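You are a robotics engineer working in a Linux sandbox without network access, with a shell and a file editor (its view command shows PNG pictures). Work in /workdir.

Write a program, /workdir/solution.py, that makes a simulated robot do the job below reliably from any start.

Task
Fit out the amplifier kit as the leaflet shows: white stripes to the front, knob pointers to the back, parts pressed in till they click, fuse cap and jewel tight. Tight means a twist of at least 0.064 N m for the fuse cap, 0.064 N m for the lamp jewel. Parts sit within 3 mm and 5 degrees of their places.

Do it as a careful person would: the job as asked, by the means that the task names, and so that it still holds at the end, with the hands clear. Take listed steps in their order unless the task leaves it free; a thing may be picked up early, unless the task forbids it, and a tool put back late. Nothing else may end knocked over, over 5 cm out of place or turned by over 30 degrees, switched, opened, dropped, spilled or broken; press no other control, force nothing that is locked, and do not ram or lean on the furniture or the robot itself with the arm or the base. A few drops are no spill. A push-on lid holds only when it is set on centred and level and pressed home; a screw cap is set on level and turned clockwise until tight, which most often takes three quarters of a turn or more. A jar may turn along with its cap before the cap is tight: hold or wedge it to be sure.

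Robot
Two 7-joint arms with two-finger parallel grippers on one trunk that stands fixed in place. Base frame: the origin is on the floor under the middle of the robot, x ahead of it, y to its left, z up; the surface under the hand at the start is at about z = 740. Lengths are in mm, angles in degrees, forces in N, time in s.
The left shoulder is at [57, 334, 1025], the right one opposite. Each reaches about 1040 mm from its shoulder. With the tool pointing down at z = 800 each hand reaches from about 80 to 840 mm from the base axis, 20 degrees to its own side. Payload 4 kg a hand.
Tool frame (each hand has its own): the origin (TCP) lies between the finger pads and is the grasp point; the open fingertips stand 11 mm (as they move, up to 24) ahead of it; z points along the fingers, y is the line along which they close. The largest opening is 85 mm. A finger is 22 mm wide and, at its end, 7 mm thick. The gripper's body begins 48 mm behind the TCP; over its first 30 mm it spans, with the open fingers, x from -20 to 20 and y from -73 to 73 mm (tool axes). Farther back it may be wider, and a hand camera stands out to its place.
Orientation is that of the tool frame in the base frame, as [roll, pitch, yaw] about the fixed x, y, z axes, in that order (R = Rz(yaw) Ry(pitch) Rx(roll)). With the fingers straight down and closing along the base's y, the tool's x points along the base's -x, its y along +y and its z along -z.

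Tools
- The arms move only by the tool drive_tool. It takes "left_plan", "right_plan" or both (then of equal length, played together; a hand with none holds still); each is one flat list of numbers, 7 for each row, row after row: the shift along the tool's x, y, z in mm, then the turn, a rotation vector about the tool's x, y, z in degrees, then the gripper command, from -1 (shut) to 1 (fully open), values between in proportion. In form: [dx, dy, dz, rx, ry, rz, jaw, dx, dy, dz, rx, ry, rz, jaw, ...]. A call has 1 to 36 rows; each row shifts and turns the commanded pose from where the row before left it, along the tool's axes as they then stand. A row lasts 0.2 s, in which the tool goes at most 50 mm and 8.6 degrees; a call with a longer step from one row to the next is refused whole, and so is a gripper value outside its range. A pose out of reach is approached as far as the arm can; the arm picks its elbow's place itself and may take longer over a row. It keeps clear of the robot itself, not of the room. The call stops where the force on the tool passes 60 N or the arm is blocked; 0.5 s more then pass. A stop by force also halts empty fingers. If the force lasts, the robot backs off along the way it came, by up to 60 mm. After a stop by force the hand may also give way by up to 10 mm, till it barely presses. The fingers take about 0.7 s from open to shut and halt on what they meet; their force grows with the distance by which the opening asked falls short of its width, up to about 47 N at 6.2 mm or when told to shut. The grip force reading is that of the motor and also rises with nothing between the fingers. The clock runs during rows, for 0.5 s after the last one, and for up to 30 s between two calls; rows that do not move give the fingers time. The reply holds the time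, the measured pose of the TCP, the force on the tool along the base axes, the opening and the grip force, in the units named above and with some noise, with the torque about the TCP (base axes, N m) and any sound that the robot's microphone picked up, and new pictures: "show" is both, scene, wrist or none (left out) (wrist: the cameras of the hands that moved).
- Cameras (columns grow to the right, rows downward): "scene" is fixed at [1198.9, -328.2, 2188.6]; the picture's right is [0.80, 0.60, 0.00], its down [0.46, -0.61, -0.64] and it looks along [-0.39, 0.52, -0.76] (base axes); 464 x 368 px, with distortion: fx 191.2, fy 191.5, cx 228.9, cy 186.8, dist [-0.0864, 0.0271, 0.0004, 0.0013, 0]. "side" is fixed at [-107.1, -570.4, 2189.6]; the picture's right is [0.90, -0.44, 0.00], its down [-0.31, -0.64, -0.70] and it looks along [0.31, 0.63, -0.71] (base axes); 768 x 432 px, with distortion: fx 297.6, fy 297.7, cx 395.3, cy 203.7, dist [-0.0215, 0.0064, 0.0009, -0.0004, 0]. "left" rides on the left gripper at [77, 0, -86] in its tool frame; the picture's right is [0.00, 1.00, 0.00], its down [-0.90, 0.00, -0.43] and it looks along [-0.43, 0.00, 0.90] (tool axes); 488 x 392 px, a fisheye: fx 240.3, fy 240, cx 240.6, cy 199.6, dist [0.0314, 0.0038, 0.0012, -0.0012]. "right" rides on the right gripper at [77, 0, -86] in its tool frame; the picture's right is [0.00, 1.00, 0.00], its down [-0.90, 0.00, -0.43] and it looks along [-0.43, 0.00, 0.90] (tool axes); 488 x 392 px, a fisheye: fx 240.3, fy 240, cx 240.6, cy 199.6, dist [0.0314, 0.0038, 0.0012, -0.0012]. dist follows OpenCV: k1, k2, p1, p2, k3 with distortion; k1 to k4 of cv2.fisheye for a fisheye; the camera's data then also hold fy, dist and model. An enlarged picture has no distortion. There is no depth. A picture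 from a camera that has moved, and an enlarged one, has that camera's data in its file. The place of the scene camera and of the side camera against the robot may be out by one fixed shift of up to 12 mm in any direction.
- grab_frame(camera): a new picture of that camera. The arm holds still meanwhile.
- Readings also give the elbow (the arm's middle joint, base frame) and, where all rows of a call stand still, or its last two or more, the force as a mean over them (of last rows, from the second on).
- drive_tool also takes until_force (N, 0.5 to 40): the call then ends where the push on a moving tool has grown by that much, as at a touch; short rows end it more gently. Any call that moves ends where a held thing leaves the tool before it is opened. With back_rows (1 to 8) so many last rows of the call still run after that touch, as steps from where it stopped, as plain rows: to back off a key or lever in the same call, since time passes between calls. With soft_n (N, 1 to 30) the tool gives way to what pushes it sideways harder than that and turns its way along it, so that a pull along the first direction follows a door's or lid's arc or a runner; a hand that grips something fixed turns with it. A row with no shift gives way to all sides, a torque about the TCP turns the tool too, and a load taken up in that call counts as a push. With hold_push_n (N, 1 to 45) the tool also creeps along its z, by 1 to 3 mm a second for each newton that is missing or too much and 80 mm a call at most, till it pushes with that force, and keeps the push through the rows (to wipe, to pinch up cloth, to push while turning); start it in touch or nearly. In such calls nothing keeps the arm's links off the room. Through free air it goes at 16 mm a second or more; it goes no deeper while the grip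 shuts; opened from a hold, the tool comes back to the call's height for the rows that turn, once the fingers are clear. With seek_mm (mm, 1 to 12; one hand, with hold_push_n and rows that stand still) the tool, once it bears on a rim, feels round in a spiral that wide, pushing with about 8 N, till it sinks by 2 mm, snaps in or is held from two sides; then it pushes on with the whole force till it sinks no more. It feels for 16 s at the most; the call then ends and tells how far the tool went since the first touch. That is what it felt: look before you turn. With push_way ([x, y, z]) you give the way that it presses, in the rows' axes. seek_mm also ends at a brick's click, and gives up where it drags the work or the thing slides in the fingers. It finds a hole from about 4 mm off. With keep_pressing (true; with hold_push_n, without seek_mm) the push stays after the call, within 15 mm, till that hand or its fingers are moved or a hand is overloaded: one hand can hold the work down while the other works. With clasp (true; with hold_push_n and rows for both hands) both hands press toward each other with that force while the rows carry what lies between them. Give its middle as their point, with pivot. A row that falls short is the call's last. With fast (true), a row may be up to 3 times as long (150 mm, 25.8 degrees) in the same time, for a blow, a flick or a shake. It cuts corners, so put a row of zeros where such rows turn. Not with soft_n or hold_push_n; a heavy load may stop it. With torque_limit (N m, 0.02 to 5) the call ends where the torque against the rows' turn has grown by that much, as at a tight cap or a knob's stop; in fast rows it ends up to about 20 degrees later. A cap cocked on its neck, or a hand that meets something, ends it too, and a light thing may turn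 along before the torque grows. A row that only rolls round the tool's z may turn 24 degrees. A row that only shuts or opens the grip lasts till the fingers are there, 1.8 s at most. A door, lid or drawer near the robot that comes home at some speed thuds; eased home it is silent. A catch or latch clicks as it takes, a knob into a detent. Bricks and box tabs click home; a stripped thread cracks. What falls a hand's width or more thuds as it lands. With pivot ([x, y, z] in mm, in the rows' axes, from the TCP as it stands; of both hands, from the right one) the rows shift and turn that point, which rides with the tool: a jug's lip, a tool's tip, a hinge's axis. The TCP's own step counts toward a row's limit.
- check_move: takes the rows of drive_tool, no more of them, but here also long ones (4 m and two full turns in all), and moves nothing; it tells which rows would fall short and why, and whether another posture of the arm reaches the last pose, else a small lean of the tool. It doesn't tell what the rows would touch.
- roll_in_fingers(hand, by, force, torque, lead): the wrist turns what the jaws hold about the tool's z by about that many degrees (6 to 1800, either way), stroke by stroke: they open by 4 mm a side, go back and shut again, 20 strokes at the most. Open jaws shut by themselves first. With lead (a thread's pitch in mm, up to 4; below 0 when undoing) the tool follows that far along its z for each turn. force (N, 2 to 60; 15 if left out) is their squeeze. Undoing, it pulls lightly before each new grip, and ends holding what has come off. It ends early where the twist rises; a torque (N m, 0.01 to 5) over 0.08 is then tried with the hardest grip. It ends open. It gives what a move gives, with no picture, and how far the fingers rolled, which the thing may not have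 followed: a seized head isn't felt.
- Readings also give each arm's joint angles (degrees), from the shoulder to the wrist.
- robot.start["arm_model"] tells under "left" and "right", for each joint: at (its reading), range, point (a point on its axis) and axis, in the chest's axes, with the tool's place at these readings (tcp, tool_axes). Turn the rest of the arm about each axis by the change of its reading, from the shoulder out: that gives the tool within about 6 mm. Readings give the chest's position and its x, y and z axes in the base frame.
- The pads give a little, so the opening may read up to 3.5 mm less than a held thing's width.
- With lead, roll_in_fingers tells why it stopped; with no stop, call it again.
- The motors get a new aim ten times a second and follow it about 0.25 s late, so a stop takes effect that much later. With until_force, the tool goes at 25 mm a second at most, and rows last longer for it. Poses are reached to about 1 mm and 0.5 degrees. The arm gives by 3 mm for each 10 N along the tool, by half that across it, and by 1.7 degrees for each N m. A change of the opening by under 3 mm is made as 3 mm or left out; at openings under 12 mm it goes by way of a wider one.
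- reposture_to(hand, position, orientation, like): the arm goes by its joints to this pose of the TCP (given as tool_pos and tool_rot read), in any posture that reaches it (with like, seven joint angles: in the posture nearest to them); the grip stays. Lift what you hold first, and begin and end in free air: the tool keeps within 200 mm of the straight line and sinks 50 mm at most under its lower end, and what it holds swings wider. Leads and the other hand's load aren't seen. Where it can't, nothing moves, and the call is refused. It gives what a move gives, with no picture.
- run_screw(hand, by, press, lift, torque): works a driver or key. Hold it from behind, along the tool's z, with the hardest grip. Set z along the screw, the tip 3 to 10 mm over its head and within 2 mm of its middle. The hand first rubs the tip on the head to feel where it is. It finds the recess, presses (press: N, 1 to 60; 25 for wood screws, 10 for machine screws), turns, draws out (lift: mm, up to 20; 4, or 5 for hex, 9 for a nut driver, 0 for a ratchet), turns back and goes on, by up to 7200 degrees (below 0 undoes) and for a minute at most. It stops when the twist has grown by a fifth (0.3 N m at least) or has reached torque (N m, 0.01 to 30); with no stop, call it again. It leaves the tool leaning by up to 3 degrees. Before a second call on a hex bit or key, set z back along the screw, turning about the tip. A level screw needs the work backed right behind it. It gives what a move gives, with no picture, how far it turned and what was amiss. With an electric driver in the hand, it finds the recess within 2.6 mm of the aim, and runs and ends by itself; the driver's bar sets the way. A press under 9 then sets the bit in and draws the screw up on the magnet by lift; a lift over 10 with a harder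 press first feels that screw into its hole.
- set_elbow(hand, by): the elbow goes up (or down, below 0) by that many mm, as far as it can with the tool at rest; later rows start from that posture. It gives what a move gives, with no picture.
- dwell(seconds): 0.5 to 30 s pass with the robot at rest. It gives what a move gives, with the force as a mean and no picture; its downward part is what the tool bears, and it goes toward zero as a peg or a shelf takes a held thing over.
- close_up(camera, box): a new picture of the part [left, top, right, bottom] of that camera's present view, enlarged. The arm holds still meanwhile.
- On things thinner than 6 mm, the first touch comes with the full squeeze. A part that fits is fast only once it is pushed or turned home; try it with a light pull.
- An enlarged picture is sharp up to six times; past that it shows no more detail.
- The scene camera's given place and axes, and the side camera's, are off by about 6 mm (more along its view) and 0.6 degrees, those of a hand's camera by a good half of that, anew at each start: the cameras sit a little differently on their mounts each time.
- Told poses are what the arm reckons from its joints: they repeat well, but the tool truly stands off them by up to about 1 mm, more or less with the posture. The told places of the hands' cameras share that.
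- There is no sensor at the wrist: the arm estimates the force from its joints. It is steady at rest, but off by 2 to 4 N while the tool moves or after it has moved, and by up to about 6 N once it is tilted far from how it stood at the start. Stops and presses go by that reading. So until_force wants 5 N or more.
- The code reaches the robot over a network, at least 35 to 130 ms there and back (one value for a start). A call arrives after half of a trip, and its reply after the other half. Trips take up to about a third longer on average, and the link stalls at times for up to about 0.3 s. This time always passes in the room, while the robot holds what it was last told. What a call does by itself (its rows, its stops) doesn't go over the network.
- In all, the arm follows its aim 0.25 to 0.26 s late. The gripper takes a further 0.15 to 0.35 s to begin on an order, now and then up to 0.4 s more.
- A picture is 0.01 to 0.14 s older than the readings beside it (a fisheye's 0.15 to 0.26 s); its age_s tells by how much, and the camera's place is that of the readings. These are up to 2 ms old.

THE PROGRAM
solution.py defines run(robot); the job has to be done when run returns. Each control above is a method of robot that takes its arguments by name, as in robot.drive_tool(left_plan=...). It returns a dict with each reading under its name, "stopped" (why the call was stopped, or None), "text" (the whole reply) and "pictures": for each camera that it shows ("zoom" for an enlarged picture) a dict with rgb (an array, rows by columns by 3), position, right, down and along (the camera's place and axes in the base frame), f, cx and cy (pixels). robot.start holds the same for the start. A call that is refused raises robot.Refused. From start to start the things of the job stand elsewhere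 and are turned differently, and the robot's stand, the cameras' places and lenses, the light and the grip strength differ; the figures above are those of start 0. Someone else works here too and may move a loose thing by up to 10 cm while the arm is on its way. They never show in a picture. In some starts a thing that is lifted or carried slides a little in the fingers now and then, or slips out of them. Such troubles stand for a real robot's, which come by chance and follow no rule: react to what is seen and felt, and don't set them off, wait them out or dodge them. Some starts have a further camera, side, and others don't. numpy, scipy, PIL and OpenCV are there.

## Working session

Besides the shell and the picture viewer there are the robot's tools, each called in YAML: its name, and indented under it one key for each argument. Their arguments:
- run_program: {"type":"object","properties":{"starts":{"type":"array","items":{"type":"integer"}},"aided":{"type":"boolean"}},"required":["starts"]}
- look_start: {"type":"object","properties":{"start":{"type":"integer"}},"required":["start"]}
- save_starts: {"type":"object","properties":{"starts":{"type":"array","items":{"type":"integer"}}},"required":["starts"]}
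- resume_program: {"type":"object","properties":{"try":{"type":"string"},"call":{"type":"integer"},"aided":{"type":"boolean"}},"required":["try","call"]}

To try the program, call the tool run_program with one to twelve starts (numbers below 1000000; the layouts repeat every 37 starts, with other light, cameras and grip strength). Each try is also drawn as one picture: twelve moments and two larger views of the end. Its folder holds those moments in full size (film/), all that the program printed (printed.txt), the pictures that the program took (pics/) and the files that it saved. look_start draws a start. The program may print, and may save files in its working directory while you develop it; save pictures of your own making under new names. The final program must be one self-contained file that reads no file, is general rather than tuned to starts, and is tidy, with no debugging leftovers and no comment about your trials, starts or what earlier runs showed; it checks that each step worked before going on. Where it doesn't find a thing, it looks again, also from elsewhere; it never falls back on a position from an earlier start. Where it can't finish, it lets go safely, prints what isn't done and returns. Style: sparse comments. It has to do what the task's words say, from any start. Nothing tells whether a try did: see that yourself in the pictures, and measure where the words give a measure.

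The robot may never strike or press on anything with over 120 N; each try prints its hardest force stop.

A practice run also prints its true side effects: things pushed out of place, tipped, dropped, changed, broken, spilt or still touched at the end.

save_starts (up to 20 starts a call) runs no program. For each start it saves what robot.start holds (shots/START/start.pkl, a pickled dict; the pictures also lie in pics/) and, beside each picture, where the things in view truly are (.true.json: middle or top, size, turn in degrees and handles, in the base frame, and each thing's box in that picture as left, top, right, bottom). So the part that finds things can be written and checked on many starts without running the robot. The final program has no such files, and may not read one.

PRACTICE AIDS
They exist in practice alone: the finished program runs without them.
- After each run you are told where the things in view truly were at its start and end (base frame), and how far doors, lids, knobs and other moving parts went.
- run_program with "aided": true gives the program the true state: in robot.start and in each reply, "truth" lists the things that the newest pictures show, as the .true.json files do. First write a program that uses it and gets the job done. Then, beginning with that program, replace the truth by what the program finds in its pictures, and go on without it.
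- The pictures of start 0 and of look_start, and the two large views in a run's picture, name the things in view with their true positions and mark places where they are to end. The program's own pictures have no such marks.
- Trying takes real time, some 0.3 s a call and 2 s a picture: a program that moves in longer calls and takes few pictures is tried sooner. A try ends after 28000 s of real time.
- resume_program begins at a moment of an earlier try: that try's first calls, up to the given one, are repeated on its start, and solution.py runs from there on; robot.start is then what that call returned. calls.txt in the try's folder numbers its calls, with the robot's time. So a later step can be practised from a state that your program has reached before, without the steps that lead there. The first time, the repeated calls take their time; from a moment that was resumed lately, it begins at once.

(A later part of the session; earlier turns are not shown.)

```bash
cd /workdir; cat src/c_find.py
```

```text
# ---------------------------------------------------------------- finding things

@dataclass
class Frame:
    """Where the chassis or a board stands; its origin is at height 0."""
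    origin: np.ndarray
    yaw: float

    def at(self, x, y, z):
        return self.origin + rot(UP, self.yaw) @ (x, y, z)

    def covers(self, points, half):
        return (abs((points - self.origin) @ rot(UP, self.yaw))[..., :2] < half).all(-1)


def best_of(name, views, foot, axis, shifts, spread):
    """For each pose, its best score and the foot that gave it."""
    scores = np.concatenate([agreement(name, views, foot[i:i + 250], axis[i:i + 250], shifts, spread)
                             for i in range(0, len(foot), 250)])
    return scores.max(1), foot + shifts[scores.argmax(1)]


def refine(name, views, foot, axis, steps, turn=0., pitch=0., rise=0.):
    """Coarse-to-fine search round a pose; `turn` and `pitch` are degrees, `rise` mm, for each mm of step."""
    half = KINDS[name].length / 2 if name in KINDS else 0
    level = unit(np.cross(axis, UP)) if abs(axis[2]) < 0.9 else heading(0.)
    score = 0
    for step in steps:
        around, five = step * np.arange(-3, 4), step * np.arange(-2, 3)
        turns = grid(five * turn if turn else [0], five * pitch if pitch else [0])
        axes = rot(unit(np.cross(level, axis)), turns[:, 0]) @ rot(level, turns[:, 1]) @ axis
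        feet = foot + half * (axis - axes)
        scores, feet = best_of(name, views, feet, axes, grid(around, around, five * rise if rise else [0]), step)
        k = scores.argmax()
        score, foot, axis = scores[k], feet[k], axes[k]
    return score, foot, axis


def refit(name, views, frame, steps=(1, 0.4)):
    score, origin, axis = refine(name, views, frame.origin, heading(frame.yaw), steps, turn=0.5)
    return score, Frame(origin, bearing(axis))


def find_frames(name, views, width, period):
    """The likeliest places of the chassis or a board, as (score, frame), the best first."""
    poses = grid(np.arange(400, 801, 80), np.arange(-width, width + 1, 80), [0], np.arange(0, period, 5))
    around = np.arange(-36, 40, 8)
    scores, feet = best_of(name, views, poses[:, :3], heading(poses[:, 3]), grid(around, around, [0]), 4.5)
    found = []
    for _ in range(8):
        k = scores.argmax()
        found.append(refit(name, views, Frame(feet[k], poses[k, 3]), (3, 1.5, 0.6)))
        scores[(np.linalg.norm(feet - feet[k], axis=1) < 30) & (abs(wrap(poses[:, 3] - poses[k, 3])) < 90)] = 0
    return sorted(found, key=lambda fit: -fit[0])


def find_boards(views):
    """The valve block and the tray, told apart by the tray's rim, with the lower of their scores."""
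    found = find_frames('block', views, 560, 90)
    blocks = [found[0], max(found, key=lambda fit: fit[0] * (np.linalg.norm(fit[1].origin - found[0][1].origin) > 180))]
    trays = [refit('tray', views, frame, (2, 1, 0.5)) for _, frame in blocks]
    k = int(np.argmax([tray[0] - block[0] for tray, block in zip(trays, blocks)]))
    return min(blocks[1 - k][0], trays[k][0]), blocks[1 - k][1], trays[k][1]


FINE = 0.25


def dots(angles, radius, size, inner, outer):
    g = np.arange(-outer, outer + FINE / 2, FINE)
    x, y = np.meshgrid(g, g)
    distance = np.min([np.hypot(x - a, y - b) for a, b, _ in radius * heading(angles)], 0)
    mask = (np.hypot(x, y) > inner) & (np.hypot(x, y) < outer) & ~((abs(x) < 3) & (y < 0) & (y > -7.5))
    return ramp(distance, size + 0.4, size - 0.4).astype(np.float32), mask.astype(np.float32)


PIN_HOLES, DIAL = dots(np.arange(22.5, 360, 45), 8.73, 1.7, 6, 11.5), dots(np.arange(-45, 226, 27), 16.4, 1.1, 14, 19)
LANDMARKS = [(x, y, SOCKET_TOP) for x, y in SOCKETS] + [(x, y, DECK) for _, x, y in STEPS[-1]]


def sightings(view, chassis, reach):
    """The sockets and dials that the picture shows within `reach` of their places, as (landmark, point)."""
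    found = []
    for landmark in LANDMARKS:
        (template, mask), sign = (PIN_HOLES, -1) if landmark[2] == SOCKET_TOP else (DIAL, 1)
        middle = chassis.at(*landmark)
        if not view.sees(middle + 16 * heading(np.arange(0., 360, 45))).all():
            continue
        patch = view.plan(middle, len(template) // 2 * FINE + reach, FINE, chassis.yaw)[..., 0].astype(np.float32)
        match = np.nan_to_num(sign * cv2.matchTemplate(patch, template, cv2.TM_CCOEFF_NORMED, mask=mask), posinf=0)
        j, i = np.unravel_index(match.argmax(), match.shape)
        if 0.62 < match[j, i] <= 1 and min(i, j) > 0 and max(i, j) < len(match) - 1:
            x, y = ((k + 0.5 * (a - c) / (a - 2 * b + c - 1e-9)) * FINE - reach
                    for k, (a, b, c) in ((i, match[j, i - 1:i + 2]), (j, match[j - 1:j + 2, i])))
            found.append((landmark, chassis.at(landmark[0] + x, landmark[1] + y, landmark[2])))
    return found


def adjust(views, chassis, reach, cameras=()):
    """Fits the chassis, and the mounts of those cameras, to the landmarks; also tells how many were seen."""
    seen = [(view, [(mark, view.project(point)) for mark, point in sightings(view, chassis, reach)]) for view in views]
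    seen = [(view, *map(np.array, zip(*marks))) for view, marks in seen if marks]
    count = sum(len(marks) for _, marks, _ in seen)
    if count < 3:
        return chassis, count

    def misses(x):
        for camera, fix in zip(cameras, x[3:].reshape(-1, 6)):
            camera.fix = fix.copy()
        for view in views:
            view.correct()
        out = [x[3:] * np.tile([0.05, 0.05, 0.05, 0.4, 0.4, 0.4], len(cameras))]
        for view, marks, pixels in seen:
            points = np.r_[x[:2], 0] + marks @ rot(UP, x[2]).T
            size = np.linalg.norm(points - view.eye, axis=1, keepdims=True) / view.f
            out.append(((view.project(points) - pixels) * size).ravel())
        return np.concatenate(out)
    x = np.concatenate([chassis.origin[:2], [chassis.yaw], *(camera.fix for camera in cameras)])
    x = least_squares(misses, x, loss='cauchy', f_scale=reach / 10).x
    misses(x)
    return Frame(np.r_[x[:2], 0], x[2]), count


@dataclass(eq=False)
class Part:
    name: str
    foot: np.ndarray            # middle of its lower end
    axis: np.ndarray
    mark: np.ndarray = None     # the way its stripe faces; for a knob, away from its pointer
    home: tuple = None          # the place on the chassis at which it sits
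    fast: bool = False          # pressed or screwed home
    score: float = 0.

    @property
    def kind(self):
        return KINDS[self.name]

    @property
    def upright(self):
        return self.axis[2] > 0.9

    @property
    def middle(self):
        return self.foot + self.axis * self.kind.length / 2

    @property
    def frame(self):
        """Its axes: toward its mark if that is known, else upward or ahead; sideways; along it."""
        x = self.mark if self.mark is not None else heading(0.) if abs(self.axis[2]) > 0.9 else UP
        y = unit(np.cross(self.axis, x))
        return np.stack([np.cross(y, self.axis), y, self.axis], 1)

    def moved(self, p, R):
        return replace(self, foot=p + R @ self.foot, axis=R @ self.axis, mark=R @ self.frame[:, 0])

    def obstacles(self):
        if self.upright:
            steps = [(self.kind.walls[-1][3], self.kind.length)]
            steps += [(r0, z1 if r1 == r0 else (z0 + z1) / 2) for z0, r0, z1, r1, _ in self.kind.walls
                      if r0 > steps[0][0] + 0.5]
            return [(*(self.foot + z * self.axis)[:2], 0, 0, 0, r, self.foot[2] + z) for r, z in steps]
        top = self.middle[2] + abs(self.axis[2]) * self.kind.length / 2 + self.kind.radius
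        return [(*self.middle[:2], bearing(self.axis), self.kind.length / 2, self.kind.radius, 0, top)]

    def overlaps(self, other):
        a, b = (p.foot + np.outer(np.linspace(0.2, 0.8, 5) * p.kind.length, p.axis) for p in (self, other))
        return np.linalg.norm(a[:, None] - b, axis=-1).min() < 0.8 * (self.kind.radius + other.kind.radius)


def laid(name, point, yaw):
    """The part lying on a level surface, with its middle over the point."""
    height, slope = KINDS[name].rest
    axis = unit(heading(yaw) + slope * UP)
    return Part(name, point + height * UP - axis * KINDS[name].length / 2, axis)


def score_of(part, views):
    return agreement(part.name, views, part.foot[None], part.axis[None], np.zeros((1, 3)), 0.5)[0, 0]


def fitted(part, views, steps, free=False):
    """The part where the pictures show it, scored; if `free`, its height and slope are sought too."""
    turn = 2.5 * (not part.upright)
    _, foot, axis = refine(part.name, views, part.foot, part.axis, steps, turn, turn * free, free)
    part = replace(part, foot=foot, axis=axis)
    return replace(part, score=score_of(part, views))


def read_mark(part, view):
    """The contrast of the part's stripe or pointer in the picture, and the way that its mark then faces."""
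    angles, frame = np.arange(0., 360, 0.5), part.frame
    out, round_it = heading(angles) @ frame.T, heading(angles + 90) @ frame.T
    blue = cv2.GaussianBlur(np.log(view.rgb[..., 2] + np.float32(12)), (0, 0), 0.7)
    if part.kind.plug:
        low, radius, high = part.kind.walls[0][:3]
        line = part.foot + np.linspace(low + 2, high - 2, 9)[:, None, None] * part.axis + (radius + 0.5) * out
        shown, half = out @ unit(np.cross(part.axis, np.cross(view.eye - part.foot, part.axis))) > 0.4, 1.5
    else:
        line = part.foot + (part.kind.length + 0.3) * part.axis - np.linspace(4, 9, 9)[:, None, None] * out
        shown, half, blue = True, 0.8, -blue
    left, *middle, right = (view.sample(line + k * half * round_it, blue) for k in (-2.2, -0.5, 0, 0.5, 2.2))
    contrast = np.median(np.mean(middle, 0) - np.maximum(left, right), 0) * shown * view.sees(line[4], 3)
    k = contrast.argmax()
    weight = np.maximum(contrast - 0.4 * contrast[k], 0) * (abs(wrap(angles - angles[k])) < 15)
    return contrast[k], unit(weight @ out)


def clear_mark(part, views):
    """The way that the part's mark faces, if one of the pictures shows it plainly."""
    contrast, mark = max((read_mark(part, view) for view in views), key=lambda found: found[0])
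    return mark if contrast > 0.28 else None


class Bench:
    """What is known of the things on the table."""

    def __init__(self):
        self.chassis = self.block = self.tray = self.stand = None
        self.back = 740.
        self.parts = []

    @property
    def holes(self):
        return np.array([self.block.at(x, y, BLOCK_TOP - SPIGOT) for x, y in PITCH * grid((-1, 0, 1), (-1, 0, 1))])

    def target(self, place):
        name, x, y = place
        return Part(name, self.chassis.at(x, y, KINDS[name].seat), UP, heading(self.chassis.yaw - 90), place)

    def level(self, points):
        return np.select([self.chassis.covers(points, (200, 100)), self.block.covers(points, BOARD),
                          self.tray.covers(points, BOARD)], [DECK, BLOCK_TOP, TRAY_FLOOR], TABLE)

    def obstacles(self, but=None):
        """Rows of (x, y, yaw, half length, half width, corner radius, top); the leaflet slopes up behind the kit."""
        rows = [(self.back + 500 + 20 * k, 0, 0, 500, 2000, 0, TABLE + 35 * (k + 1)) for k in range(9)]
        if self.tray is None:
            return rows + [(0, 0, 0, 2000, 2000, 0, 870)]
        rows.append((0, 0, 0, 2000, 2000, 0, TABLE))
        boxes = [(self.chassis, 0, 0, 200, 100, 0, DECK), (self.block, 0, 0, BOARD, BOARD, 0, BLOCK_TOP),
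                 (self.tray, 0, 0, BOARD, BOARD, 0, TRAY_FLOOR)]
        for s in (-1, 1):
            boxes += [(self.chassis, s * 160, 70, 36, 27, 0, 858), (self.chassis, s * 162, -70, 0, 0, 8, 812),
                      (self.tray, s * (BOARD - RIM / 2), 0, RIM / 2, BOARD, 0, TRAY_RIM),
                      (self.tray, 0, s * (BOARD - RIM / 2), BOARD, RIM / 2, 0, TRAY_RIM)]
        boxes += [(self.chassis, x, y, 0, 0, 16 if z > DECK else 3, SOCKET_TOP) for x, y, z in LANDMARKS]
        if self.stand is not None:
            boxes.append((self.stand, 0, 0, 12, 12, 0, STAND_TOP))
        rows += [(*frame.at(x, y, 0)[:2], frame.yaw, *size) for frame, x, y, *size in boxes]
        return rows + [row for part in self.parts if part is not but for row in part.obstacles()]

    def mark_back(self):
        """Notes how far back the kit reaches."""
        corners = [frame.at(x * a, y * b, 0)[0] for x, y in grid((-1, 1), (-1, 1)) for frame, a, b in
                   ((self.chassis, 200, 100), (self.block, BOARD, BOARD), (self.tray, BOARD, BOARD))]
        ends = [max(part.foot[0], 2 * part.middle[0] - part.foot[0]) + part.kind.radius for part in self.parts]
        self.back = max(self.back, max(corners) + 25, *np.add(ends, 5))

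    def guesses(self, name, views, middle, half, lying, count):
        """The best matches for a part that stands or lies within `half` of the middle, on whatever is there."""
        kind = KINDS[name]
        tiles = middle * (1, 1, 0) + grid(*(np.arange(-h, h + 1, 32) for h in np.broadcast_to(half, 2)), [0])
        tiles = tiles[tiles[:, 0] < self.back + 48]
        levels = self.level(tiles[:, None] + grid((-15, 15), (-15, 15), [0]))
        spots = np.unique((tiles[:, None] + levels[..., None] * UP).reshape(-1, 3), axis=0)
        if not len(spots):
            return []
        axes = heading(np.arange(0., 360, 15)) if lying else UP[None]
        axis, foot = np.tile(axes, (len(spots), 1)), np.repeat(spots, len(axes), 0)
        level = foot[:, 2].copy()
        if lying:
            foot = foot + UP * kind.radius - axis * kind.length / 2
        step = 4 if lying and name != 'fuse' else 2
        around = np.arange(step / 2 - 16, 16, step)
        scores, feet = best_of(name, views, foot, axis, grid(around, around, [0]), 0.55 * step)
        middles = feet + axis * kind.length / 2
        scores[self.level(middles) != level] = 0
        found = []
        while len(found) < count and scores.max() > 0.15:
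            k = scores.argmax()
            score, foot, way = refine(name, views, feet[k], axis[k], (1.5, 0.6), turn=3 * lying, pitch=1.5 * lying)
            found.append(Part(name, foot, way, score=score))
            scores[(np.linalg.norm(middles - middles[k], axis=1) < 20) & (axis @ axis[k] > -0.5)] = 0
        return found

    def in_holes(self, name, views):
        places = self.holes if KINDS[name].plug else [self.stand.at(0, 0, TRAY_FLOOR)] * (name == 'fuse')
        fits = [refine(name, views, place, UP, (0.6, 0.3)) for place in places]
        return [Part(name, foot, UP, score=score) for score, foot, _ in fits]

    def find_stand(self, views):
        """The fuse's little block stands in a corner of the tray."""
        fits = [refit('stand', views, Frame(self.tray.at(x, y, 0), self.tray.yaw), (1.5, 0.5))
                for x, y in PITCH * grid((-1, 1), (-1, 1))]
        self.stand = max(fits, key=lambda fit: fit[0])[1]

    def missing(self):
        return [name for name, kind in KINDS.items() if sum(p.name == name for p in self.parts) < kind.count]

    def admit(self, guesses, least=0.62):
        for part in sorted(guesses, key=lambda p: -p.score):
            if part.score >= least and part.name in self.missing() and not any(map(part.overlaps, self.parts)):
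                for target in (self.target(place) for step in STEPS for place in step if place[0] == part.name):
                    if part.upright and np.linalg.norm(part.foot - target.foot) < 6:
                        part.home = target.home
                self.parts.append(part)

    def candidates(self, names, views, middle, half, count):
        found = [part for name in names for part in self.in_holes(name, views)]
        found += [part for name in names for lying in (False, True)
                  for part in self.guesses(name, views, middle, half, lying, count)]
        return sorted(found, key=lambda part: -part.score)
```

```bash
cd /workdir; cat src/d_arm.py src/e_plan.py
```

```text
# ---------------------------------------------------------------- the arms

SHOULDER, UPPER_ARM, FOREARM, WRIST, REACH = np.array([60., 332., 1025.]), 420.8, 314.4, 309.5, 728.
JOINT_LIMITS = np.array([175, 126, 175, 145, 175, 117, 175])
CAMERA, ACROSS, DOWN = np.array([77., 0., -86.]), np.array([0., 1., 0.]), np.diag([1., -1., -1.])


def attitude(yaw, lean):
    """The tool pointing down with its camera toward `yaw`, then leant by a level rotation vector."""
    return Rotation.from_rotvec(lean, degrees=True).as_matrix() @ rot(UP, yaw) @ DOWN


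def yaw_and_lean(R):
    lean = unit(np.cross(-UP, R[:, 2])) * np.degrees(np.arccos(np.clip(-R[2, 2], -1, 1)))
    return bearing(rot(lean, -1) @ R[:, 0]), lean


def joints(side, p, R, swivel=30.):
    """Joint angles for tool poses, and how far the wrist is from the shoulder."""
    mirror = np.array([1., side, 1.])
    R = R * mirror[:, None] * mirror
    to_wrist = p * mirror - WRIST * R[:, :, 2] - SHOULDER
    far = np.linalg.norm(to_wrist, axis=1)
    u, length = unit(to_wrist), np.clip(far, 120, 734)[:, None]
    v = unit(UP - u * u[:, 2:])
    k = (UPPER_ARM ** 2 - FOREARM ** 2 + length ** 2) / (2 * length)
    elbow = k * u + np.sqrt(UPPER_ARM ** 2 - k ** 2) * (heading(swivel)[0] * v + heading(swivel)[1] * np.cross(v, u))
    q, frame = [], np.eye(3)
    for link in (unit(elbow), unit(length * u - elbow), R[:, :, 2]):
        local = (link[:, None] @ frame)[:, 0]
        q += [bearing(local), np.degrees(np.arccos(np.clip(local[:, 2], -1, 1)))]
        frame = frame @ rot(UP, q[-2]) @ rot(ACROSS, q[-1])
    return np.stack([-q[0], *q[1:], bearing((-R[:, None, :, 0] @ frame)[:, 0])], 1), far


def penalty(x, least, enough):
    return np.where(x < least, np.inf, ramp(x, enough, least) ** 2)


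def strain(side, p, R):
    """The cost of holding tool poses: infinite out of reach, small well within it."""
    q, far = joints(side, p, R)
    room = (JOINT_LIMITS - abs(q)).min(1)
    return (8 * penalty(REACH - far, 0, 30) + 15 * penalty(room, 6, 25) + 15 * penalty(far, 300, 400)
            + 15 * penalty(q[:, 5], 12, 30))


def within_reach(side, p, R):
    """The poses, drawn level toward the shoulder where they are too far from it."""
    to_wrist = p - WRIST * R[:, :, 2] - SHOULDER * (1, side, 1)
    spare = np.sqrt(np.maximum(REACH ** 2 - to_wrist[:, 2] ** 2, 1)) - np.hypot(*to_wrist.T[:2])
    return p + np.minimum(spare, 0)[:, None] * unit(to_wrist * (1, 1, 0))


def fingertip(width):
    return np.interp(width, (0, 20, 40, 60, 85), (24, 24.2, 22.9, 19, 11))


def hand_shape(width, play=0.):
    """The gripper, opened by `play` beyond that width, as balls (x, y, z, radius) in the tool frame."""
    h, tip = (width + play) / 2, fingertip(width)
    finger = np.vstack([
        grid(np.linspace(-11, 11, 5), (h, h + 7), [tip], [0]), grid((-11, 11), (h, h + 7), tip - np.r_[6, 13, 24], [0]),
        grid((-7, 0, 7), [h + 13], tip - np.r_[7, 20, 33], [0]), grid((-7, 7), (h + 10, h + 23), [tip - 46], [7.5]),
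        grid((-12, 12), [h / 2 + 6], [-42], [7]), grid((-7, 7), [h / 2 + 40], [-45], [8]),
        grid((-8, 8), (12, 34, 56), [-68], [13]), [(-40, 9, -92, 14), (58, 25, -150, 28)]])
    body = np.vstack([grid([0], [0], np.arange(-125, -350, -45), [48]), [(86, 0, -98, 21), (55, 0, -105, 20)]])
    return np.vstack([finger, finger * (1, -1, 1, 1), body])


def distances(balls, p, R, obstacles, margin):
    """For each obstacle near the balls at those poses: their distances beside it and above it, and their radii."""
    x, y, z = (p[:, :, None] + R @ balls[:, :3].T).astype(np.float32).transpose(1, 0, 2)
    size = balls[:, 3].astype(np.float32)
    low, bounds = (z - size).min(0), np.array([(x - size).min(), (y - size).min(), (x + size).max(), (y + size).max()])
    for cx, cy, yaw, hx, hy, radius, top in np.asarray(obstacles, np.float32):
        near, reach = low < top + margin, np.hypot(hx, hy) + radius + margin
        if near.any() and bounds[0] - reach < cx < bounds[2] + reach and bounds[1] - reach < cy < bounds[3] + reach:
            c, s, _ = heading(yaw)
            u, v = x[:, near] - cx, y[:, near] - cy
            beside = np.hypot(np.maximum(abs(c * u + s * v) - hx, 0), np.maximum(abs(c * v - s * u) - hy, 0)) - radius
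            yield np.maximum(beside, 0), z[:, near] - top, size[near]


def crowding(balls, p, R, obstacles, least=1., enough=9.):
    """The cost of coming straight down to the poses: infinite where something is in the way."""
    cost = np.zeros(len(p))
    for beside, above, size in distances(balls, p, R, obstacles, enough):
        cost += penalty((np.hypot(beside, np.maximum(above, 0)) - size).min(1), least, enough) ** 2
    return 30 * cost


def headroom(balls, p, R, obstacles, margin):
    """How far the poses have to rise to pass over everything."""
    return max([0.] + [np.where(beside - size < margin, margin + size - above, 0).max()
                       for beside, above, size in distances(balls, p, R, obstacles, margin)])


class Trouble(Exception):
    """A step did not go as planned."""


class Hand:
    def __init__(self, job, index):
        self.job, self.robot, self.index = job, job.robot, index
        self.name, self.side = (('left', 1), ('right', -1))[index]
        self.lens, self.camera = self.robot.start['pictures'][self.name], Camera()
        self.opening = float(self.reading('grip_width'))
        self.held = None            # the part between the fingers, in the tool frame
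        self.misses = []            # (point, how far from it this hand's camera saw the landmark there)

    def reading(self, key):
        return np.array(self.job.reply[f'{self.name}_{key}'], float)

    @property
    def p(self):
        return self.reading('tool_pos')

    @property
    def R(self):
        return Rotation.from_euler('xyz', self.reading('tool_rot'), degrees=True).as_matrix()

    @property
    def width(self):
        return float(self.reading('grip_width'))

    @property
    def shape(self):
        balls = hand_shape(max(self.width, self.opening))
        if self.held:
            radius, length = self.held.kind.radius, self.held.kind.length
            centres = self.held.foot + np.linspace(0.6 * radius, length - 0.6 * radius, 8)[:, None] * self.held.axis
            balls = np.vstack([balls, np.c_[centres, np.full(8, radius)]])
        return balls

    @property
    def carried(self):
        return self.held.moved(self.p, self.R)

    def closed_on(self, part):
        return -3.5 < self.width - part.kind.grip[1] < 2.5

    def pose_for(self, goal):
        """The tool pose that brings the held part there."""
        R = goal.frame @ self.held.frame.T
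        return goal.foot - R @ self.held.foot, R

    def rows(self, poses, stride=45., swing=8., start=None):
        """Rows that lead from the start, or the present pose, through the poses."""
        (p, R), rows = start or (self.p, self.R), []
        for p1, R1 in poses:
            turn = Rotation.from_matrix(R.T @ R1).as_rotvec(degrees=True)
            roll = np.linalg.norm(np.r_[p1 - p, turn[:2]]) < 1e-6
            n = int(max(np.linalg.norm(p1 - p) / stride, np.linalg.norm(turn) / (23 if roll else swing))) + 1
            rows += [np.r_[(p1 - p) / n @ R @ rot(turn, i / n), turn / n] for i in range(n)]
            p, R = p1, R1
        return rows

    def plan(self, rows):
        jaw = np.clip(self.opening / 42.5 - 1, -1, 1)
        return {f'{self.name}_plan': [round(float(x), 5) for row in rows for x in (*row, jaw)]}

    def drive(self, rows, still=0, **options):
        """Plays the rows; tells why they were cut short, if they were."""
        rows = list(rows) + [np.zeros(6)] * still
        for i in range(0, len(rows), 36):
            self.job.note(self.robot.drive_tool(**self.plan(rows[i:i + 36]), **options))
            if self.job.reply['stopped']:
                break
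        return self.job.reply['stopped']

    def move(self, p, R=None, stride=45., still=2, **options):
        return self.drive(self.rows([(p, self.R if R is None else R)], stride), still, **options)

    def settle(self, p, R, stride=45.):
        for _ in range(3):
            if self.move(p, R, stride):
                raise Trouble(f"the {self.name} hand was stopped: {self.job.reply['stopped']}")
            if np.linalg.norm(self.p - p) < 0.3 and np.linalg.norm(self.R - R) < 0.008:
                return
        if np.linalg.norm(self.p - p) > 1.5 or np.linalg.norm(self.R - R) > 0.04:
            raise Trouble(f'the {self.name} hand falls short of its pose')

    def grip(self, opening):
        self.opening = opening
        self.drive([], 2)

    def route(self, p, R, obstacles, margin):
        """The better of the two ways round to a pose, as level waypoints above everything."""
        (yaw0, lean0), (yaw1, lean1), routes = yaw_and_lean(self.R), yaw_and_lean(R), []
        short = wrap(yaw1 - yaw0)
        for turn in (short, short - np.copysign(360, short)):
            n = int(max(np.linalg.norm(p - self.p) / 44, np.hypot(turn, np.linalg.norm(lean1 - lean0)) / 7.8)) + 2
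            t = np.linspace(0, 1, n)[:, None]
            ps, Rs = self.p + t * (p - self.p), attitude(yaw0 + t[:, 0] * turn, lean0 + t * (lean1 - lean0))
            ps[:, 2] = max(p[2], self.p[2])
            for _ in range(2):
                ps[:, 2] += headroom(self.shape, within_reach(self.side, ps, Rs), Rs, obstacles, margin)
            ps = within_reach(self.side, ps, Rs)
            q, _ = joints(self.side, ps, Rs)
            routes.append((1e3 * (abs(np.diff(q[:, 6])).max() > 180) + n + ps[0, 2] / 20, ps, Rs))
        return min(routes, key=lambda route: route[0])[1:]

    def travel(self, p, R, obstacles):
        """Up, across and straight down to the pose."""
        ps, Rs = self.route(p, R, obstacles, 22)
        up, down = (np.linspace(a, (*a[:2], ps[0, 2]), int((ps[0, 2] - a[2]) / 45) + 2) for a in (self.p, p))
        up, down = ([(a, b) for a in within_reach(self.side, line, b[None])[1:]]
                    for line, b in ((up, self.R), (down[::-1], R)))
        poses = up + list(zip(ps, Rs)) + down[:-1] + [(p, R)]
        poses.insert(len(up) + len(ps), (ps[-1], R))
        if not self.can_follow(poses):
            self.pass_through(up)
            ps, _ = self.route(p, R, obstacles, 75)
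            self.pass_through([(ps[0], self.R)])
            self.reposture(ps[-1], R)
            poses = [(ps[-1], R)] + down[:-1] + [(p, R)]
        self.pass_through(poses)
        if np.linalg.norm(self.p - p) > 0.5 or np.linalg.norm(self.R - R) > 0.012:
            self.settle(p, R)

    def can_follow(self, poses):
        rows = self.rows(poses[::-len(poses) // 30][::-1], 4000, 180)
        return 'fall short' not in self.robot.check_move(**self.plan(rows))['text']

    def pass_through(self, poses, still=2, start=None):
        if self.drive(self.rows(poses, 49, 8.5, start), still):
            raise Trouble(f"the {self.name} hand was stopped: {self.job.reply['stopped']}")

    def reposture(self, p, R):
        like = joints(self.side, p[None], R[None])[0][0]
        try:
            self.job.note(self.robot.reposture_to(
                hand=self.name, position=p.tolist(), like=like.tolist(),
                orientation=Rotation.from_matrix(R).as_euler('xyz', degrees=True).tolist()))
        except self.robot.Refused as refusal:
            raise Trouble(f'the {self.name} arm cannot get there: {refusal}')

    def pixel(self, points):
        """Where points of the tool frame lie in the hand camera's fisheye picture."""
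        c = (points - CAMERA) @ np.array([[0, 1, 0], [-0.903, 0, -0.429], [-0.429, 0, 0.903]]).T
        angle = np.arctan2(np.hypot(c[..., 0], c[..., 1]), c[..., 2])[..., None]
        radius = self.lens['f'] * angle * (1 + self.lens['dist'][0] * angle ** 2)
        return (self.lens['cx'], self.lens['cy']) + radius * unit(c[..., :2])

    def shoot(self, box):
        rows, columns = self.lens['rgb'].shape[:2]
        box = np.clip(box, 0, (columns - 1, rows - 1) * 2).astype(int).tolist()
        return View(self.robot.close_up(camera=self.name, box=box)['pictures']['zoom'], self.camera)

    def look(self, point, size):
        """An enlarged picture of the space `size` mm across round the point."""
        local = (point - self.p) @ self.R
        half = np.clip(self.lens['f'] * np.arctan(size / 2 / np.linalg.norm(local - CAMERA)), 40, 160)
        middle = np.clip(self.pixel(local), half, np.array(self.lens['rgb'].shape[1::-1]) - 1 - half)
        return self.shoot(np.r_[middle - half, middle + half])

    def look_wide(self):
        """An enlarged picture of all that the fingers leave free."""
        u, v = self.pixel(np.array([0, 0, fingertip(self.width) + 12]))
        return self.shoot((u - v / 2 - 10, 0, u + v / 2 + 10, v + 20))


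# ---------------------------------------------------------------- choosing grips

SPINS = np.arange(0., 360, 5)
SPIN_SUMS = np.add.outer(np.arange(len(SPINS)), np.arange(len(SPINS))) % len(SPINS)
PLAY, REGRIP = 8., 14.


def holds_for(kind, upright):
    """Rows of (tilt against the part's axis, reach of the fingertips past it, cost)."""
    height, _, lowest = kind.grip
    rows = set()
    for tilt in range(-40, 41, 4) if upright else [s * t for s in (-1, 1) for t in range(30, 106, 5)]:
        c, s, _ = heading(abs(tilt))
        room = (height - lowest - 11 * s) / max(c, 0.01)
        for depth in {min(d, room) for d in ((20, 9) if upright else (12, 8, 5, 3))}:
            if depth >= 2.5:
                rows.add((tilt, depth, 0.3 * abs(tilt) * upright + 20 / depth))
    return np.array(sorted(rows))


def tool_poses(part, holds, spins):
    """The tool's poses on the part, by hold and spin about the part's axis."""
    height, width, _ = part.kind.grip
    R = part.frame @ rot(UP, spins) @ DOWN @ rot(ACROSS, -holds[:, 0])[:, None]
    return part.foot + height * part.axis + (holds[:, 1, None, None] - fingertip(width)) * R[..., 2], R


def grip_costs(part, holds, obstacles):
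    """The cost of having a hand on the part, by hand, hold and spin."""
    p, R = tool_poses(part, holds, SPINS)
    costs, chosen = np.full((2, *p.shape[:2]), np.inf), R[..., 2, 2] < -0.3
    p, R = p[chosen], R[chosen]
    reach = np.array([strain(side, p, R) + 0.3 * strain(side, p + 90 * UP, R) for side in (1, -1)])
    able = np.isfinite(reach).any(0)
    if able.any():
        reach[:, able] += crowding(hand_shape(part.kind.grip[1], PLAY), p[able], R[able], obstacles)
    costs[:, chosen] = reach
    return costs


@dataclass
class Leg:
    """One carry: which hand holds the part how, and the pose that it is brought to."""
    cost: float
    hand: int
    hold: np.ndarray
    spin: float
    goal: Part


class Carries:
    """The cheapest carry between two poses, for each turn of the part about its axis."""

    def __init__(self, start, end, holds):
        self.total = (start + holds[:, 2:])[:, :, None] + end[:, :, SPIN_SUMS]
        self.costs, self.holds = self.total.min((0, 1, 3)), holds

    def leg(self, costs, goal):
        turn = int(costs.argmin())
        hand, hold, spin = np.unravel_index(self.total[:, :, turn].argmin(), self.total[:, :, turn].shape)
        mark = rot(goal.axis, SPINS[turn]) @ goal.frame[:, 0]
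        return Leg(costs[turn], int(hand), self.holds[hold], SPINS[spin], replace(goal, mark=mark))


def free_spots(bench, part, near, count):
    """Clear places on the mat in front of the kit, the nearest first."""
    spots = grid(np.arange(320, 661, 56), np.arange(-540, 541, 60), [TABLE + 3])
    spots = spots[np.isfinite(crowding(np.array([[0, 0, 65, 64.]]), spots, np.eye(3),
                                       [row[:6] + (900,) for row in bench.obstacles(part) if row[6] > TABLE]))]
    picked = []
    for spot in sorted(spots - 3 * UP, key=lambda spot: np.linalg.norm(spot - near)):
        if len(picked) < count and all(np.linalg.norm(spot - other) > 110 for other in picked):
            picked.append(spot)
    return picked


def stops_for(bench, part, target):
    """Places where the part can stand on its way."""
    if part.kind.plug:
        stops = [Part(part.name, hole, UP) for hole in bench.holes]
        return [stop for stop in stops if not any(stop.overlaps(other) for other in bench.parts if other is not part)]
    if part.name == 'fuse':
        return [Part('fuse', bench.stand.at(0, 0, TRAY_FLOOR), UP)]
    return [Part(part.name, spot, UP) for spot in free_spots(bench, part, (part.foot + target.foot) / 2, 5)]


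def plan_leg(bench, part, target):
    """The next carry on the part's cheapest way home: straight there, or by way of a stop for a new grip."""
    kind, obstacles = part.kind, bench.obstacles(part)
    holds, usual = holds_for(kind, part.upright), holds_for(kind, True)
    start, end = grip_costs(part, holds, obstacles), grip_costs(target, usual, obstacles)
    end += (abs(wrap(SPINS)) > 45) * (7 if kind.plug else 2)    # from the front, the camera sees stripe and dials
    legs = [Leg(np.inf, 0, holds[0], 0, target)]
    if part.upright or part.name == 'fuse':
        direct = Carries(start, end if part.upright else grip_costs(target, holds, obstacles), holds)
        legs.append(direct.leg(direct.costs + np.where(kind.keyed * SPINS > 0, np.inf, 0), target))
    if legs[-1].cost < REGRIP + 8:
        return legs[-1]

    stops = []
    for stop in stops_for(bench, part, target):
        there = grip_costs(stop, usual, obstacles)
        onward = Carries(there, end, usual).costs
        onward = np.roll(onward[::-1], 1) if kind.keyed and part.upright else onward.min()
        there = there if part.upright else grip_costs(stop, holds, obstacles)
        first = Carries(start, there, holds)
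        legs.append(first.leg(first.costs + REGRIP + np.minimum(onward, 150), stop))
        stops.append(there + REGRIP + np.min(onward))

    if not part.upright and stops and min(leg.cost for leg in legs) > 4 * REGRIP:
        for spot, yaw in product(free_spots(bench, part, np.r_[450, 0.7 * part.foot[1], TABLE], 2), range(0, 360, 60)):
            stop = laid(part.name, spot, yaw)
            there = grip_costs(stop, holds, obstacles)
            onward = (there.min(2) + np.min(stops, (0, 3)) + holds[:, 2]).min()
            first = Carries(start, there, holds)
            legs.append(first.leg(first.costs + REGRIP + onward, stop))
    return min(legs, key=lambda leg: leg.cost)


def plan_strokes(bench, part, ranges):
    """The hand, hold, first spin and range of spins that turn the part in its place most easily."""
    holds = holds_for(part.kind, True)
    costs = grip_costs(part, holds, bench.obstacles(part)) + holds[:, 2:]
    best = (np.inf,)
    for steps in np.array(ranges) // 5:
        worst = costs[:, :, SPIN_SUMS[:steps + 1]].max(2) + 200 / steps
        hand, hold, spin = np.unravel_index(worst.argmin(), worst.shape)
        best = min(best, (worst[hand, hold, spin], int(hand), hold, SPINS[spin] + SPINS[steps], SPINS[steps]))
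    if not np.isfinite(best[0]):
        raise Trouble(f'no hand can turn the {part.name}')
    return best[1], holds[best[2]], best[3], best[4]
```

```bash
cd /workdir; cat src/f_eyes.py src/g_job.py
```

```text
# ---------------------------------------------------------------- looking round

class Station:
    """The robot at its bench, and what it has seen there."""

    def __init__(self, robot):
        self.robot, self.reply, self.heard = robot, robot.start, ''
        self.hands, self.bench = [Hand(self, 0), Hand(self, 1)], Bench()
        self.dice = np.random.default_rng(0)

    def note(self, reply):
        self.reply = reply
        self.heard += str(reply.get('heard') or '')

    def go(self, hand, p, R):
        self.park(self.hands[1 - hand.index])
        unseen = [(0, 0, 0, 2000, 2000, 0, 828)] * int(np.linalg.norm((p - hand.p)[:2]) > 60)
        hand.travel(p, R, self.bench.obstacles() + unseen)

    def park(self, hand):
        p = np.array([380., 460. * hand.side, 1010.])
        if np.linalg.norm(hand.p - p) > 20:
            hand.travel(p, attitude(90. * hand.side, np.zeros(3)), self.bench.obstacles())

    def face(self, point, azimuth, slant, distance, hands=None, yaw=None, part=None):
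        """Brings a camera to where it sees the point from about that side, slant and distance; returns its hand."""
        n, obstacles, best = 1500, self.bench.obstacles(), (np.inf,)
        for spread in (1, 2.5, 4):
            miss = self.dice.normal(size=(n, 6)) * spread
            away = rot(UP, azimuth + 15 * miss[:, 0]) @ rot(ACROSS, slant + 6 * miss[:, 1]) @ UP
            eye = point + away * distance * np.exp(0.12 * miss[:, 2:3])
            turn = self.dice.uniform(0, 360, n) if yaw is None else yaw + 15 * miss[:, 3]
            R = attitude(turn, np.c_[12 * miss[:, 4:], np.zeros(n)])
            p = eye - R @ CAMERA
            aside = self.hands[0].pixel(((point - p)[:, None] @ R)[:, 0]) - (240, 135)
            cost = (miss[:, :3] ** 2).sum(1) + 0.3 * (miss[:, 3:] ** 2).sum(1) + ((aside / (60, 45)) ** 2).sum(1)
            keep = np.argsort(cost)[:400]
            p, R, away, cost = p[keep], R[keep], away[keep], cost[keep]
            if part:
                sight = (point + away[:, None] * np.arange(part.kind.radius, 150, 6)[:, None]).reshape(-1, 3)
                hidden = crowding(np.zeros((1, 4)), sight, np.eye(3), self.bench.obstacles(part), 0.5, 14)
                cost += np.minimum(hidden.reshape(len(p), -1).max(1), 30) / 2
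            for hand in hands or self.hands:
                total = (cost + 0.5 * strain(hand.side, p, R) + crowding(hand.shape, p, R, obstacles, 15, 30)
                         + np.linalg.norm(p - hand.p, axis=1) / 200 + np.linalg.norm(R - hand.R, axis=(1, 2)))
                k = total.argmin()
                best = min(best, (total[k], hand, p[k], R[k]), key=lambda option: option[0])
            if best[0] < 15 * spread:
                break
        if not np.isfinite(best[0]):
            raise Trouble('no camera gets a view of the place')
        self.go(*best[1:])
        return best[1]

    def sweep(self):
        """Wide pictures of the whole table."""
        views = []
        for hand in self.hands:
            views += [self.face(np.array([x, y * hand.side, TABLE]), 180, slant, 350, [hand]).look_wide() for x, y, slant
                      in ((470, 500, 3), (700, 500, 18), (700, 290, 18), (470, 290, 3), (470, 80, 3), (700, 80, 18))]
            hand.camera.balance(views[-6:])
        return views

    def find_chassis(self, views):
        fits = [adjust(views, frame, 10) for _, frame in find_frames('chassis', views, 320, 360)[:4]]
        chassis, count = max(fits, key=lambda fit: fit[1])
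        if count >= 5:
            self.bench.chassis = chassis
        return count >= 5

    def survey(self):
        """Finds the chassis, the boards and the parts, and learns how the cameras are mounted."""
        bench = self.bench
        for _ in range(3):
            wide = self.sweep()
            score, block, tray = find_boards(wide)
            if self.find_chassis(wide) and score > 0.6:
                break
        else:
            raise Trouble('the kit was not found')
        bench.block, bench.tray = block, tray
        bench.mark_back()
        bench.parts = [Part('rectifier', frame.at(x, y, TRAY_FLOOR), UP)
                       for frame in (block, tray) for x, y in PITCH * grid((-1, 0, 1), (-1, 0, 1))]
        sockets, near = [], {}
        for hand in self.hands[::-1]:
            sockets += self.study_chassis(hand)
            frame = max((block, tray), key=lambda frame: frame.origin[1] * hand.side)
            middle = frame.at(0, 0, 770)
            near[frame is tray] = [self.face(middle, side, 22, 270, [hand]).look(middle, 270) for side in (140, 220)]
        for reach in (8, 3):
            bench.chassis, _ = adjust(wide + sockets, bench.chassis, reach, [hand.camera for hand in self.hands])
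        for view in near[0] + near[1]:
            view.correct()
        for hand, views in zip(self.hands, (sockets[3:], sockets[:3])):
            for view in views:
                self.note_misses(hand, view)

        bench.block, bench.tray, bench.parts = refit('block', near[0], block)[1], refit('tray', near[1], tray)[1], []
        bench.find_stand(near[1])
        bench.admit([part for name in KINDS if KINDS[name].plug for part in bench.in_holes(name, near[0])]
                    + bench.in_holes('fuse', near[1]))
        bench.admit([part for name in bench.missing() if not KINDS[name].plug
                     for part in bench.guesses(name, near[1], bench.tray.origin, 96, False, 6)], 0.72)
        for part in bench.parts:
            part.mark = clear_mark(part, near[not part.kind.plug]) if part.kind.keyed else None
        self.search(wide + near[0] + near[1])

    def study_chassis(self, hand):
        """Pictures of the sockets with the hand turned three ways, which shows how its camera is mounted."""
        near = min((self.bench.chassis.at(x, 0, SOCKET_TOP) for x in (-60, 0, 60)),
                   key=lambda point: np.linalg.norm(point - SHOULDER * (1, hand.side, 1)))
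        return [self.face(near, 180 if k == 0 else yaw, slant, distance, [hand], yaw).look(near, 220)
                for k, (yaw, slant, distance) in enumerate(((150 * hand.side, 20, 260), (60 * hand.side, 8, 190),
                                                            (-70 * hand.side, 8, 190)))]

    def note_misses(self, hand, view):
        seen = sightings(view, self.bench.chassis, 4)
        hand.misses += [(point, point - self.bench.chassis.at(*mark)) for mark, point in seen]
        return len(seen)

    def check_chassis(self):
        """Sees whether the chassis still stands where it did, and follows it if not."""
        bench, was = self.bench, self.bench.chassis
        points = [was.at(x, -60, DECK) for x in (-50, 50)]
        chassis, count = adjust([self.face(point, was.yaw - 90, 12, 280).look(point, 260) for point in points], was, 14)
        if count < 3 and self.find_chassis(self.sweep()):
            chassis = bench.chassis
        if max(np.linalg.norm(chassis.at(x, 0, 0) - was.at(x, 0, 0)) for x in (-160, 160)) > 2:
            bench.chassis = chassis
            bench.parts = [replace(bench.target(part.home), fast=part.fast) if part.home else part
                           for part in bench.parts]
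            for hand in self.hands:
                hand.misses = []

    def search(self, views, middle=np.array([600., 0., 0.]), half=(288, 608)):
        """Takes a close look at whatever in the pictures resembles a part that is not accounted for."""
        bench, tried = self.bench, []
        for guess in bench.candidates(bench.missing(), views, middle, half, 5):
            known = any(map(guess.overlaps, bench.parts + [other for other in tried if other.name == guess.name]))
            if guess.name in bench.missing() and guess.score > 0.33 and not known and len(tried) < 12:
                tried.append(guess)
                bench.admit([self.examine(guess)])
        bench.mark_back()

    def examine(self, guess):
        """The part's pose and score from two close pictures; of one that lies, both ways round are tried."""
        name, middle, steps = guess.name, guess.middle, (3, 1.5, 0.6, 0.3)
        if guess.upright:
            sides, guesses = (140, 220), [guess]
        else:
            yaw = bearing(guess.axis)
            sides = sorted(yaw + np.array([25, 155, 205, 335]), key=lambda side: heading(side)[0])[:2]
            guesses = [laid(name, np.r_[middle[:2], self.bench.level(middle)], yaw + turn) for turn in (0, 180)]
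        views = [self.face(middle, side, 32, 230, part=guess).look(middle, guess.kind.length + 60) for side in sides]
        fits = [(fit.score - 0.12 * free, fit) for free in (False, True)
                for fit in (fitted(guess, views, steps, free) for guess in guesses)]
        part = max(fits, key=lambda fit: fit[0])[1]
        part.mark = clear_mark(part, views) if part.upright and part.kind.keyed else None
        return part

    def look_for(self, name, near):
        """Searches round the point for a part that has gone, then the whole table."""
        near = near * (1, 1, 0) + TABLE * UP
        views = [self.face(near, side, 15, 310).look(near, 380) for side in (120, 240)]
        self.search(views, near, 144)
        if name in self.bench.missing():
            self.search(self.sweep())

    def find_mark(self, part):
        """Looks at an upright part from one side after another till its stripe shows squarely."""
        base, first = part.foot + 20 * UP, 180 if part.mark is None else bearing(part.mark)
        for turn in (0, 70, -70, 140, -140):
            side = first + turn if part.mark is None else bearing(part.mark)
            view = self.face(base, side, 38, 210, part=part).look(part.middle, part.kind.length + 30)
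            fit = fitted(part, [view], (1.2, 0.6, 0.3, 0.15))
            part.mark = clear_mark(fit, [view]) if fit.score > 0.5 else None
            if part.mark is not None and (part.name == 'knob' or part.mark @ unit((view.eye - base) * (1, 1, 0)) > 0.6):
                break
        return part.mark is not None


# ---------------------------------------------------------------- the job

class Job(Station):
    def __init__(self, robot):
        super().__init__(robot)
        self.last_seen, self.source = {}, None

    def fit(self, place):
        """Brings a part to that place and makes it fast; tells whether that worked."""
        troubles = 0
        for _ in range(14):
            try:
                part = next((part for part in self.bench.parts if part.home == place), None)
                if not part:
                    self.carry(*self.choose(self.bench.target(place)))
                elif part.fast or troubles == 6:
                    return part.fast
                elif part.name in SCREWED:
                    self.screw(part)
                else:
                    self.fasten(part)
            except Trouble as trouble:
                print(f'{place[0]}: {trouble}')
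                self.recover()
                troubles += 1
                if troubles == 6:
                    break
        return False

    def choose(self, target):
        """A loose part for the target, and its next carry."""
        bench, name = self.bench, target.name
        if name in bench.missing():
            self.look_for(name, self.last_seen.get(name, bench.chassis.origin))
        loose = [part for part in bench.parts if part.name == name and not part.home]
        for part in sorted(loose, key=lambda part: (not part.upright, part.foot[0] // 30, abs(part.foot[1]))):
            if part.upright and part.kind.keyed and part.mark is None and not self.find_mark(part):
                self.lose(part, 'its mark is not to be seen')
            leg = plan_leg(bench, part, target)
            if np.isfinite(leg.cost):
                return part, leg
        if loose:
            self.lose(loose[0], 'no grip reaches it')
        raise Trouble('none is to be seen')

    def lose(self, part, why):
        self.bench.parts.remove(part)
        self.last_seen[part.name] = part.middle
        raise Trouble(why)

    def hover(self, hand, p, R):
        """Goes to just above the pose, clear of everything."""
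        self.go(hand, p + UP * headroom(hand.shape, p[None], R[None], self.bench.obstacles(), 16), R)

    def carry(self, part, leg):
        hand = self.hands[leg.hand]
        self.take(hand, part, leg.hold, leg.spin)
        self.bench.parts.remove(part)
        self.source = replace(part, home=None)
        self.put(hand, leg.goal)

    def reach_for(self, hand, part, hold, spin):
        """Brings the open fingers down round the part, after a last look at it."""
        def pose():
            return [x[0, 0] for x in tool_poses(part, hold[None], [spin])]
        hand.opening = part.kind.grip[1] + PLAY
        self.hover(hand, *pose())
        view = hand.look(part.middle, part.kind.length + 40)
        fit = fitted(part, [view], (1.2, 0.6, 0.3, 0.15))
        self.log_fit(part, fit, view)
        if fit.score > 0.5 and np.linalg.norm(fit.middle - part.middle) < (2 if part.home else 5):
            part.foot, part.axis = fit.foot, fit.axis
        elif not part.home:
            self.lose(part, 'it is not where it was')
        p, R = pose()
        hand.settle(np.r_[p[:2], hand.p[2]], R)
        if hand.move(p, R, until_force=8) and np.linalg.norm(hand.p - p) > 1.5:
            self.lose(part, 'the fingers met something on the way down')

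    def take(self, hand, part, hold, spin):
        self.reach_for(hand, part, hold, spin)
        held = part.moved(-hand.p @ hand.R, hand.R.T)
        hand.grip(0)
        if not hand.closed_on(part):
            self.lose(part, f'the fingers closed to {hand.width} mm')
        hand.held = replace(held, foot=held.foot * (1, 0, 1), axis=unit(held.axis * (1, 0, 1)))
        self.offset = self.seen_slide(hand)[0]

    def seen_slide(self, hand):
        """How far along its axis the held part appears from where it is taken to be, and the picture."""
        part, slides = hand.carried, np.arange(-16, 16, 0.25)
        view = hand.look(part.middle, part.kind.length + 40)
        scores = agreement(part.name, [view], part.foot[None], part.axis[None], np.outer(slides, part.axis), 0.6)[0]
        return slides[(scores - 0.003 * abs(slides)).argmax()], view

    def check_hold(self, hand):
        """Follows the part if it has slid or turned in the fingers; tells whether its mark was seen."""
        if not hand.closed_on(hand.held):
            raise Trouble('it slipped out of the fingers')
        slide, view = self.seen_slide(hand)
        hand.held.foot = hand.held.foot + (slide - self.offset) * hand.held.axis
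        part = hand.carried
        if not part.kind.keyed or not part.upright:
            return False
        mark = clear_mark(fitted(part, [view], (0.5, 0.2, 0.1)), [view])
        if mark is None or part.kind.plug and mark @ unit((view.eye - part.foot) * (1, 1, 0)) < 0.55:
            return False
        hand.held.mark = mark @ hand.R
        return True

    def aim(self, hand, goal):
        """The goal, corrected by where this hand's camera sees, and saw, the sockets and dials round it."""
        fresh = self.note_misses(hand, hand.look(goal.foot, 240))
        if not hand.misses:
            return goal
        points, misses = np.array(hand.misses).transpose(1, 0, 2)
        weights = 0.8 ** np.arange(len(points))[::-1] / (1 + (np.linalg.norm(points - goal.foot, axis=1) / 60) ** 2)
        weights[:len(points) - fresh] *= 0.3
        return replace(goal, foot=goal.foot + weights @ misses / weights.sum())

    def put(self, hand, goal):
        """Carries the held part to the goal, sets it in, and presses it home if that is its place."""
        self.hover(hand, *hand.pose_for(goal))
        self.check_hold(hand)
        aimed, height = self.aim(hand, goal) if goal.home else goal, hand.p[2]
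        for _ in range(3):
            p, R = hand.pose_for(aimed)
            hand.settle(np.r_[p[:2], height], R)
            self.heard = ''
            if self.set_in(hand, aimed):
                break
            hand.move(np.r_[hand.p[:2], height], stride=10)
            self.check_hold(hand)
        else:
            raise Trouble('it does not go in')
        goal = replace(goal, mark=None if not goal.home else goal.mark)
        if goal.home and goal.name not in SCREWED:
            goal.fast = goal.name == 'fuse' or self.press(hand, goal, not goal.kind.keyed or self.check_hold(hand))
        self.release(hand)
        self.bench.parts.append(goal)

    def push(self, hand, force, **options):
        hand.drive([], 8, hold_push_n=force, push_way=(-UP @ hand.R).tolist(), **options)

    def set_in(self, hand, goal):
        """Lets the held part down into its place, feeling round if it catches; tells whether it got there."""
        def gap():
            return hand.carried.foot[2] - goal.foot[2]
        p, R = hand.pose_for(goal)
        if goal.home:
            depth = goal.kind.rim - goal.kind.seat
        else:
            depth = SPIGOT * (goal.upright and (goal.name == 'fuse' or goal.foot[2] < self.bench.level(goal.foot) - 6))
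        if not hand.move(p + (depth + 5) * UP, R, still=0, until_force=8):
            hand.move(p - 3 * UP, R, stride=2.5, until_force=8)
        if not depth:
            return abs(gap()) < 5
        if gap() > 0.35 * depth:
            self.push(hand, 10, seek_mm=3)
        if gap() > 0.35 * depth + 1.5:
            self.check_hold(hand)
        return gap() < 0.35 * depth + 1.5

    def press(self, hand, goal, mark_seen):
        """Trues up the held part's mark, then presses till it clicks; tells whether it did."""
        part = hand.carried
        miss = wrap(bearing(goal.mark) - bearing(part.mark))
        if 'snap' not in self.heard and part.kind.keyed and mark_seen and abs(miss) > 1:
            hand.move(part.foot + rot(UP, miss) @ (hand.p - part.foot), rot(UP, miss) @ hand.R)
        for force in (25, 35, 45, 45):
            if mark_seen and 'snap' not in self.heard:
                self.push(hand, force)
        return 'snap' in self.heard

    def fasten(self, part):
        """Presses home a part that stands loose in its place, after a look at its mark."""
        if part.kind.keyed and not self.find_mark(part):
            self.lose(part, 'its mark is not to be seen')
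        index, hold, spin, _ = plan_strokes(self.bench, part, [20])
        hand = self.hands[index]
        self.take(hand, part, hold, spin - 10)
        self.heard = ''
        part.fast = part.name == 'fuse' or self.press(hand, self.bench.target(part.home), True)
        self.release(hand)
        if not part.fast:
            raise Trouble('it does not click')

    def release(self, hand):
        hand.grip(hand.width + PLAY)
        hand.held = None

    def screw(self, part):
        """Turns the part clockwise, stroke by stroke, till the fingers slip on it."""
        index, hold, spin, sweep = plan_strokes(self.bench, part, (20, 30, 45, 60, 90, 120))
        hand = self.hands[index]
        self.reach_for(hand, part, hold, spin)
        poses = list(zip(*(x[0] for x in tool_poses(part, hold[None], np.linspace(spin, spin - sweep, 7)))))

        def twist(poses, readings):
            total, step = 0, 6 // readings
            for k in range(0, 6, step):
                hand.pass_through(poses[k + 1:k + step + 1] if hold[0] else [poses[k + step]], 0, poses[k])
                lever = np.cross(hand.p - part.foot, hand.reading('wrist_force')) / 1000
                total += (hand.reading('wrist_torque') + lever)[2]
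            return total / readings
        tight = 0
        for stroke in range(int(1800 / sweep)):
            hand.grip(0)
            if not hand.closed_on(part):
                self.lose(part, f'the fingers closed to {hand.width} mm')
            readings = 6 if tight else 2
            torque = twist(poses, readings)
            hand.grip(part.kind.grip[1] + PLAY)
            torque -= twist(poses[::-1], readings)
            self.log('stroke', part.name, stroke * sweep, sweep, hold[0], readings, round(torque, 2))
            tight = tight + 1 if torque > 0.15 else 0
            if tight == 2:
                part.fast = True
                return
        raise Trouble('it does not come tight')

    def recover(self):
        """Puts back what a hand still holds, opens the hands, and checks the chassis if no part is astray."""
        for hand in self.hands:
            if hand.opening == 0:
                hand.drive([], 4)
            if hand.held and hand.closed_on(hand.held):
                try:
                    self.put(hand, self.source)
                except Trouble:
                    self.last_seen[hand.held.name] = hand.carried.middle
                    hand.move(hand.p - 250 * UP * hand.closed_on(hand.held), until_force=8)
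            elif hand.held:
                self.last_seen[hand.held.name] = hand.carried.middle
            if hand.opening == 0:
                self.release(hand)
        if not self.bench.missing():
            self.check_chassis()

    def log(self, *args):
        pass

    def log_fit(self, *args):
        pass


def run(robot):
    job = Job(robot)
    job.survey()
    undone = [place for step in STEPS for place in step if not job.fit(place)]
    for hand in job.hands:
        job.park(hand)
    print('not done:', undone)
```

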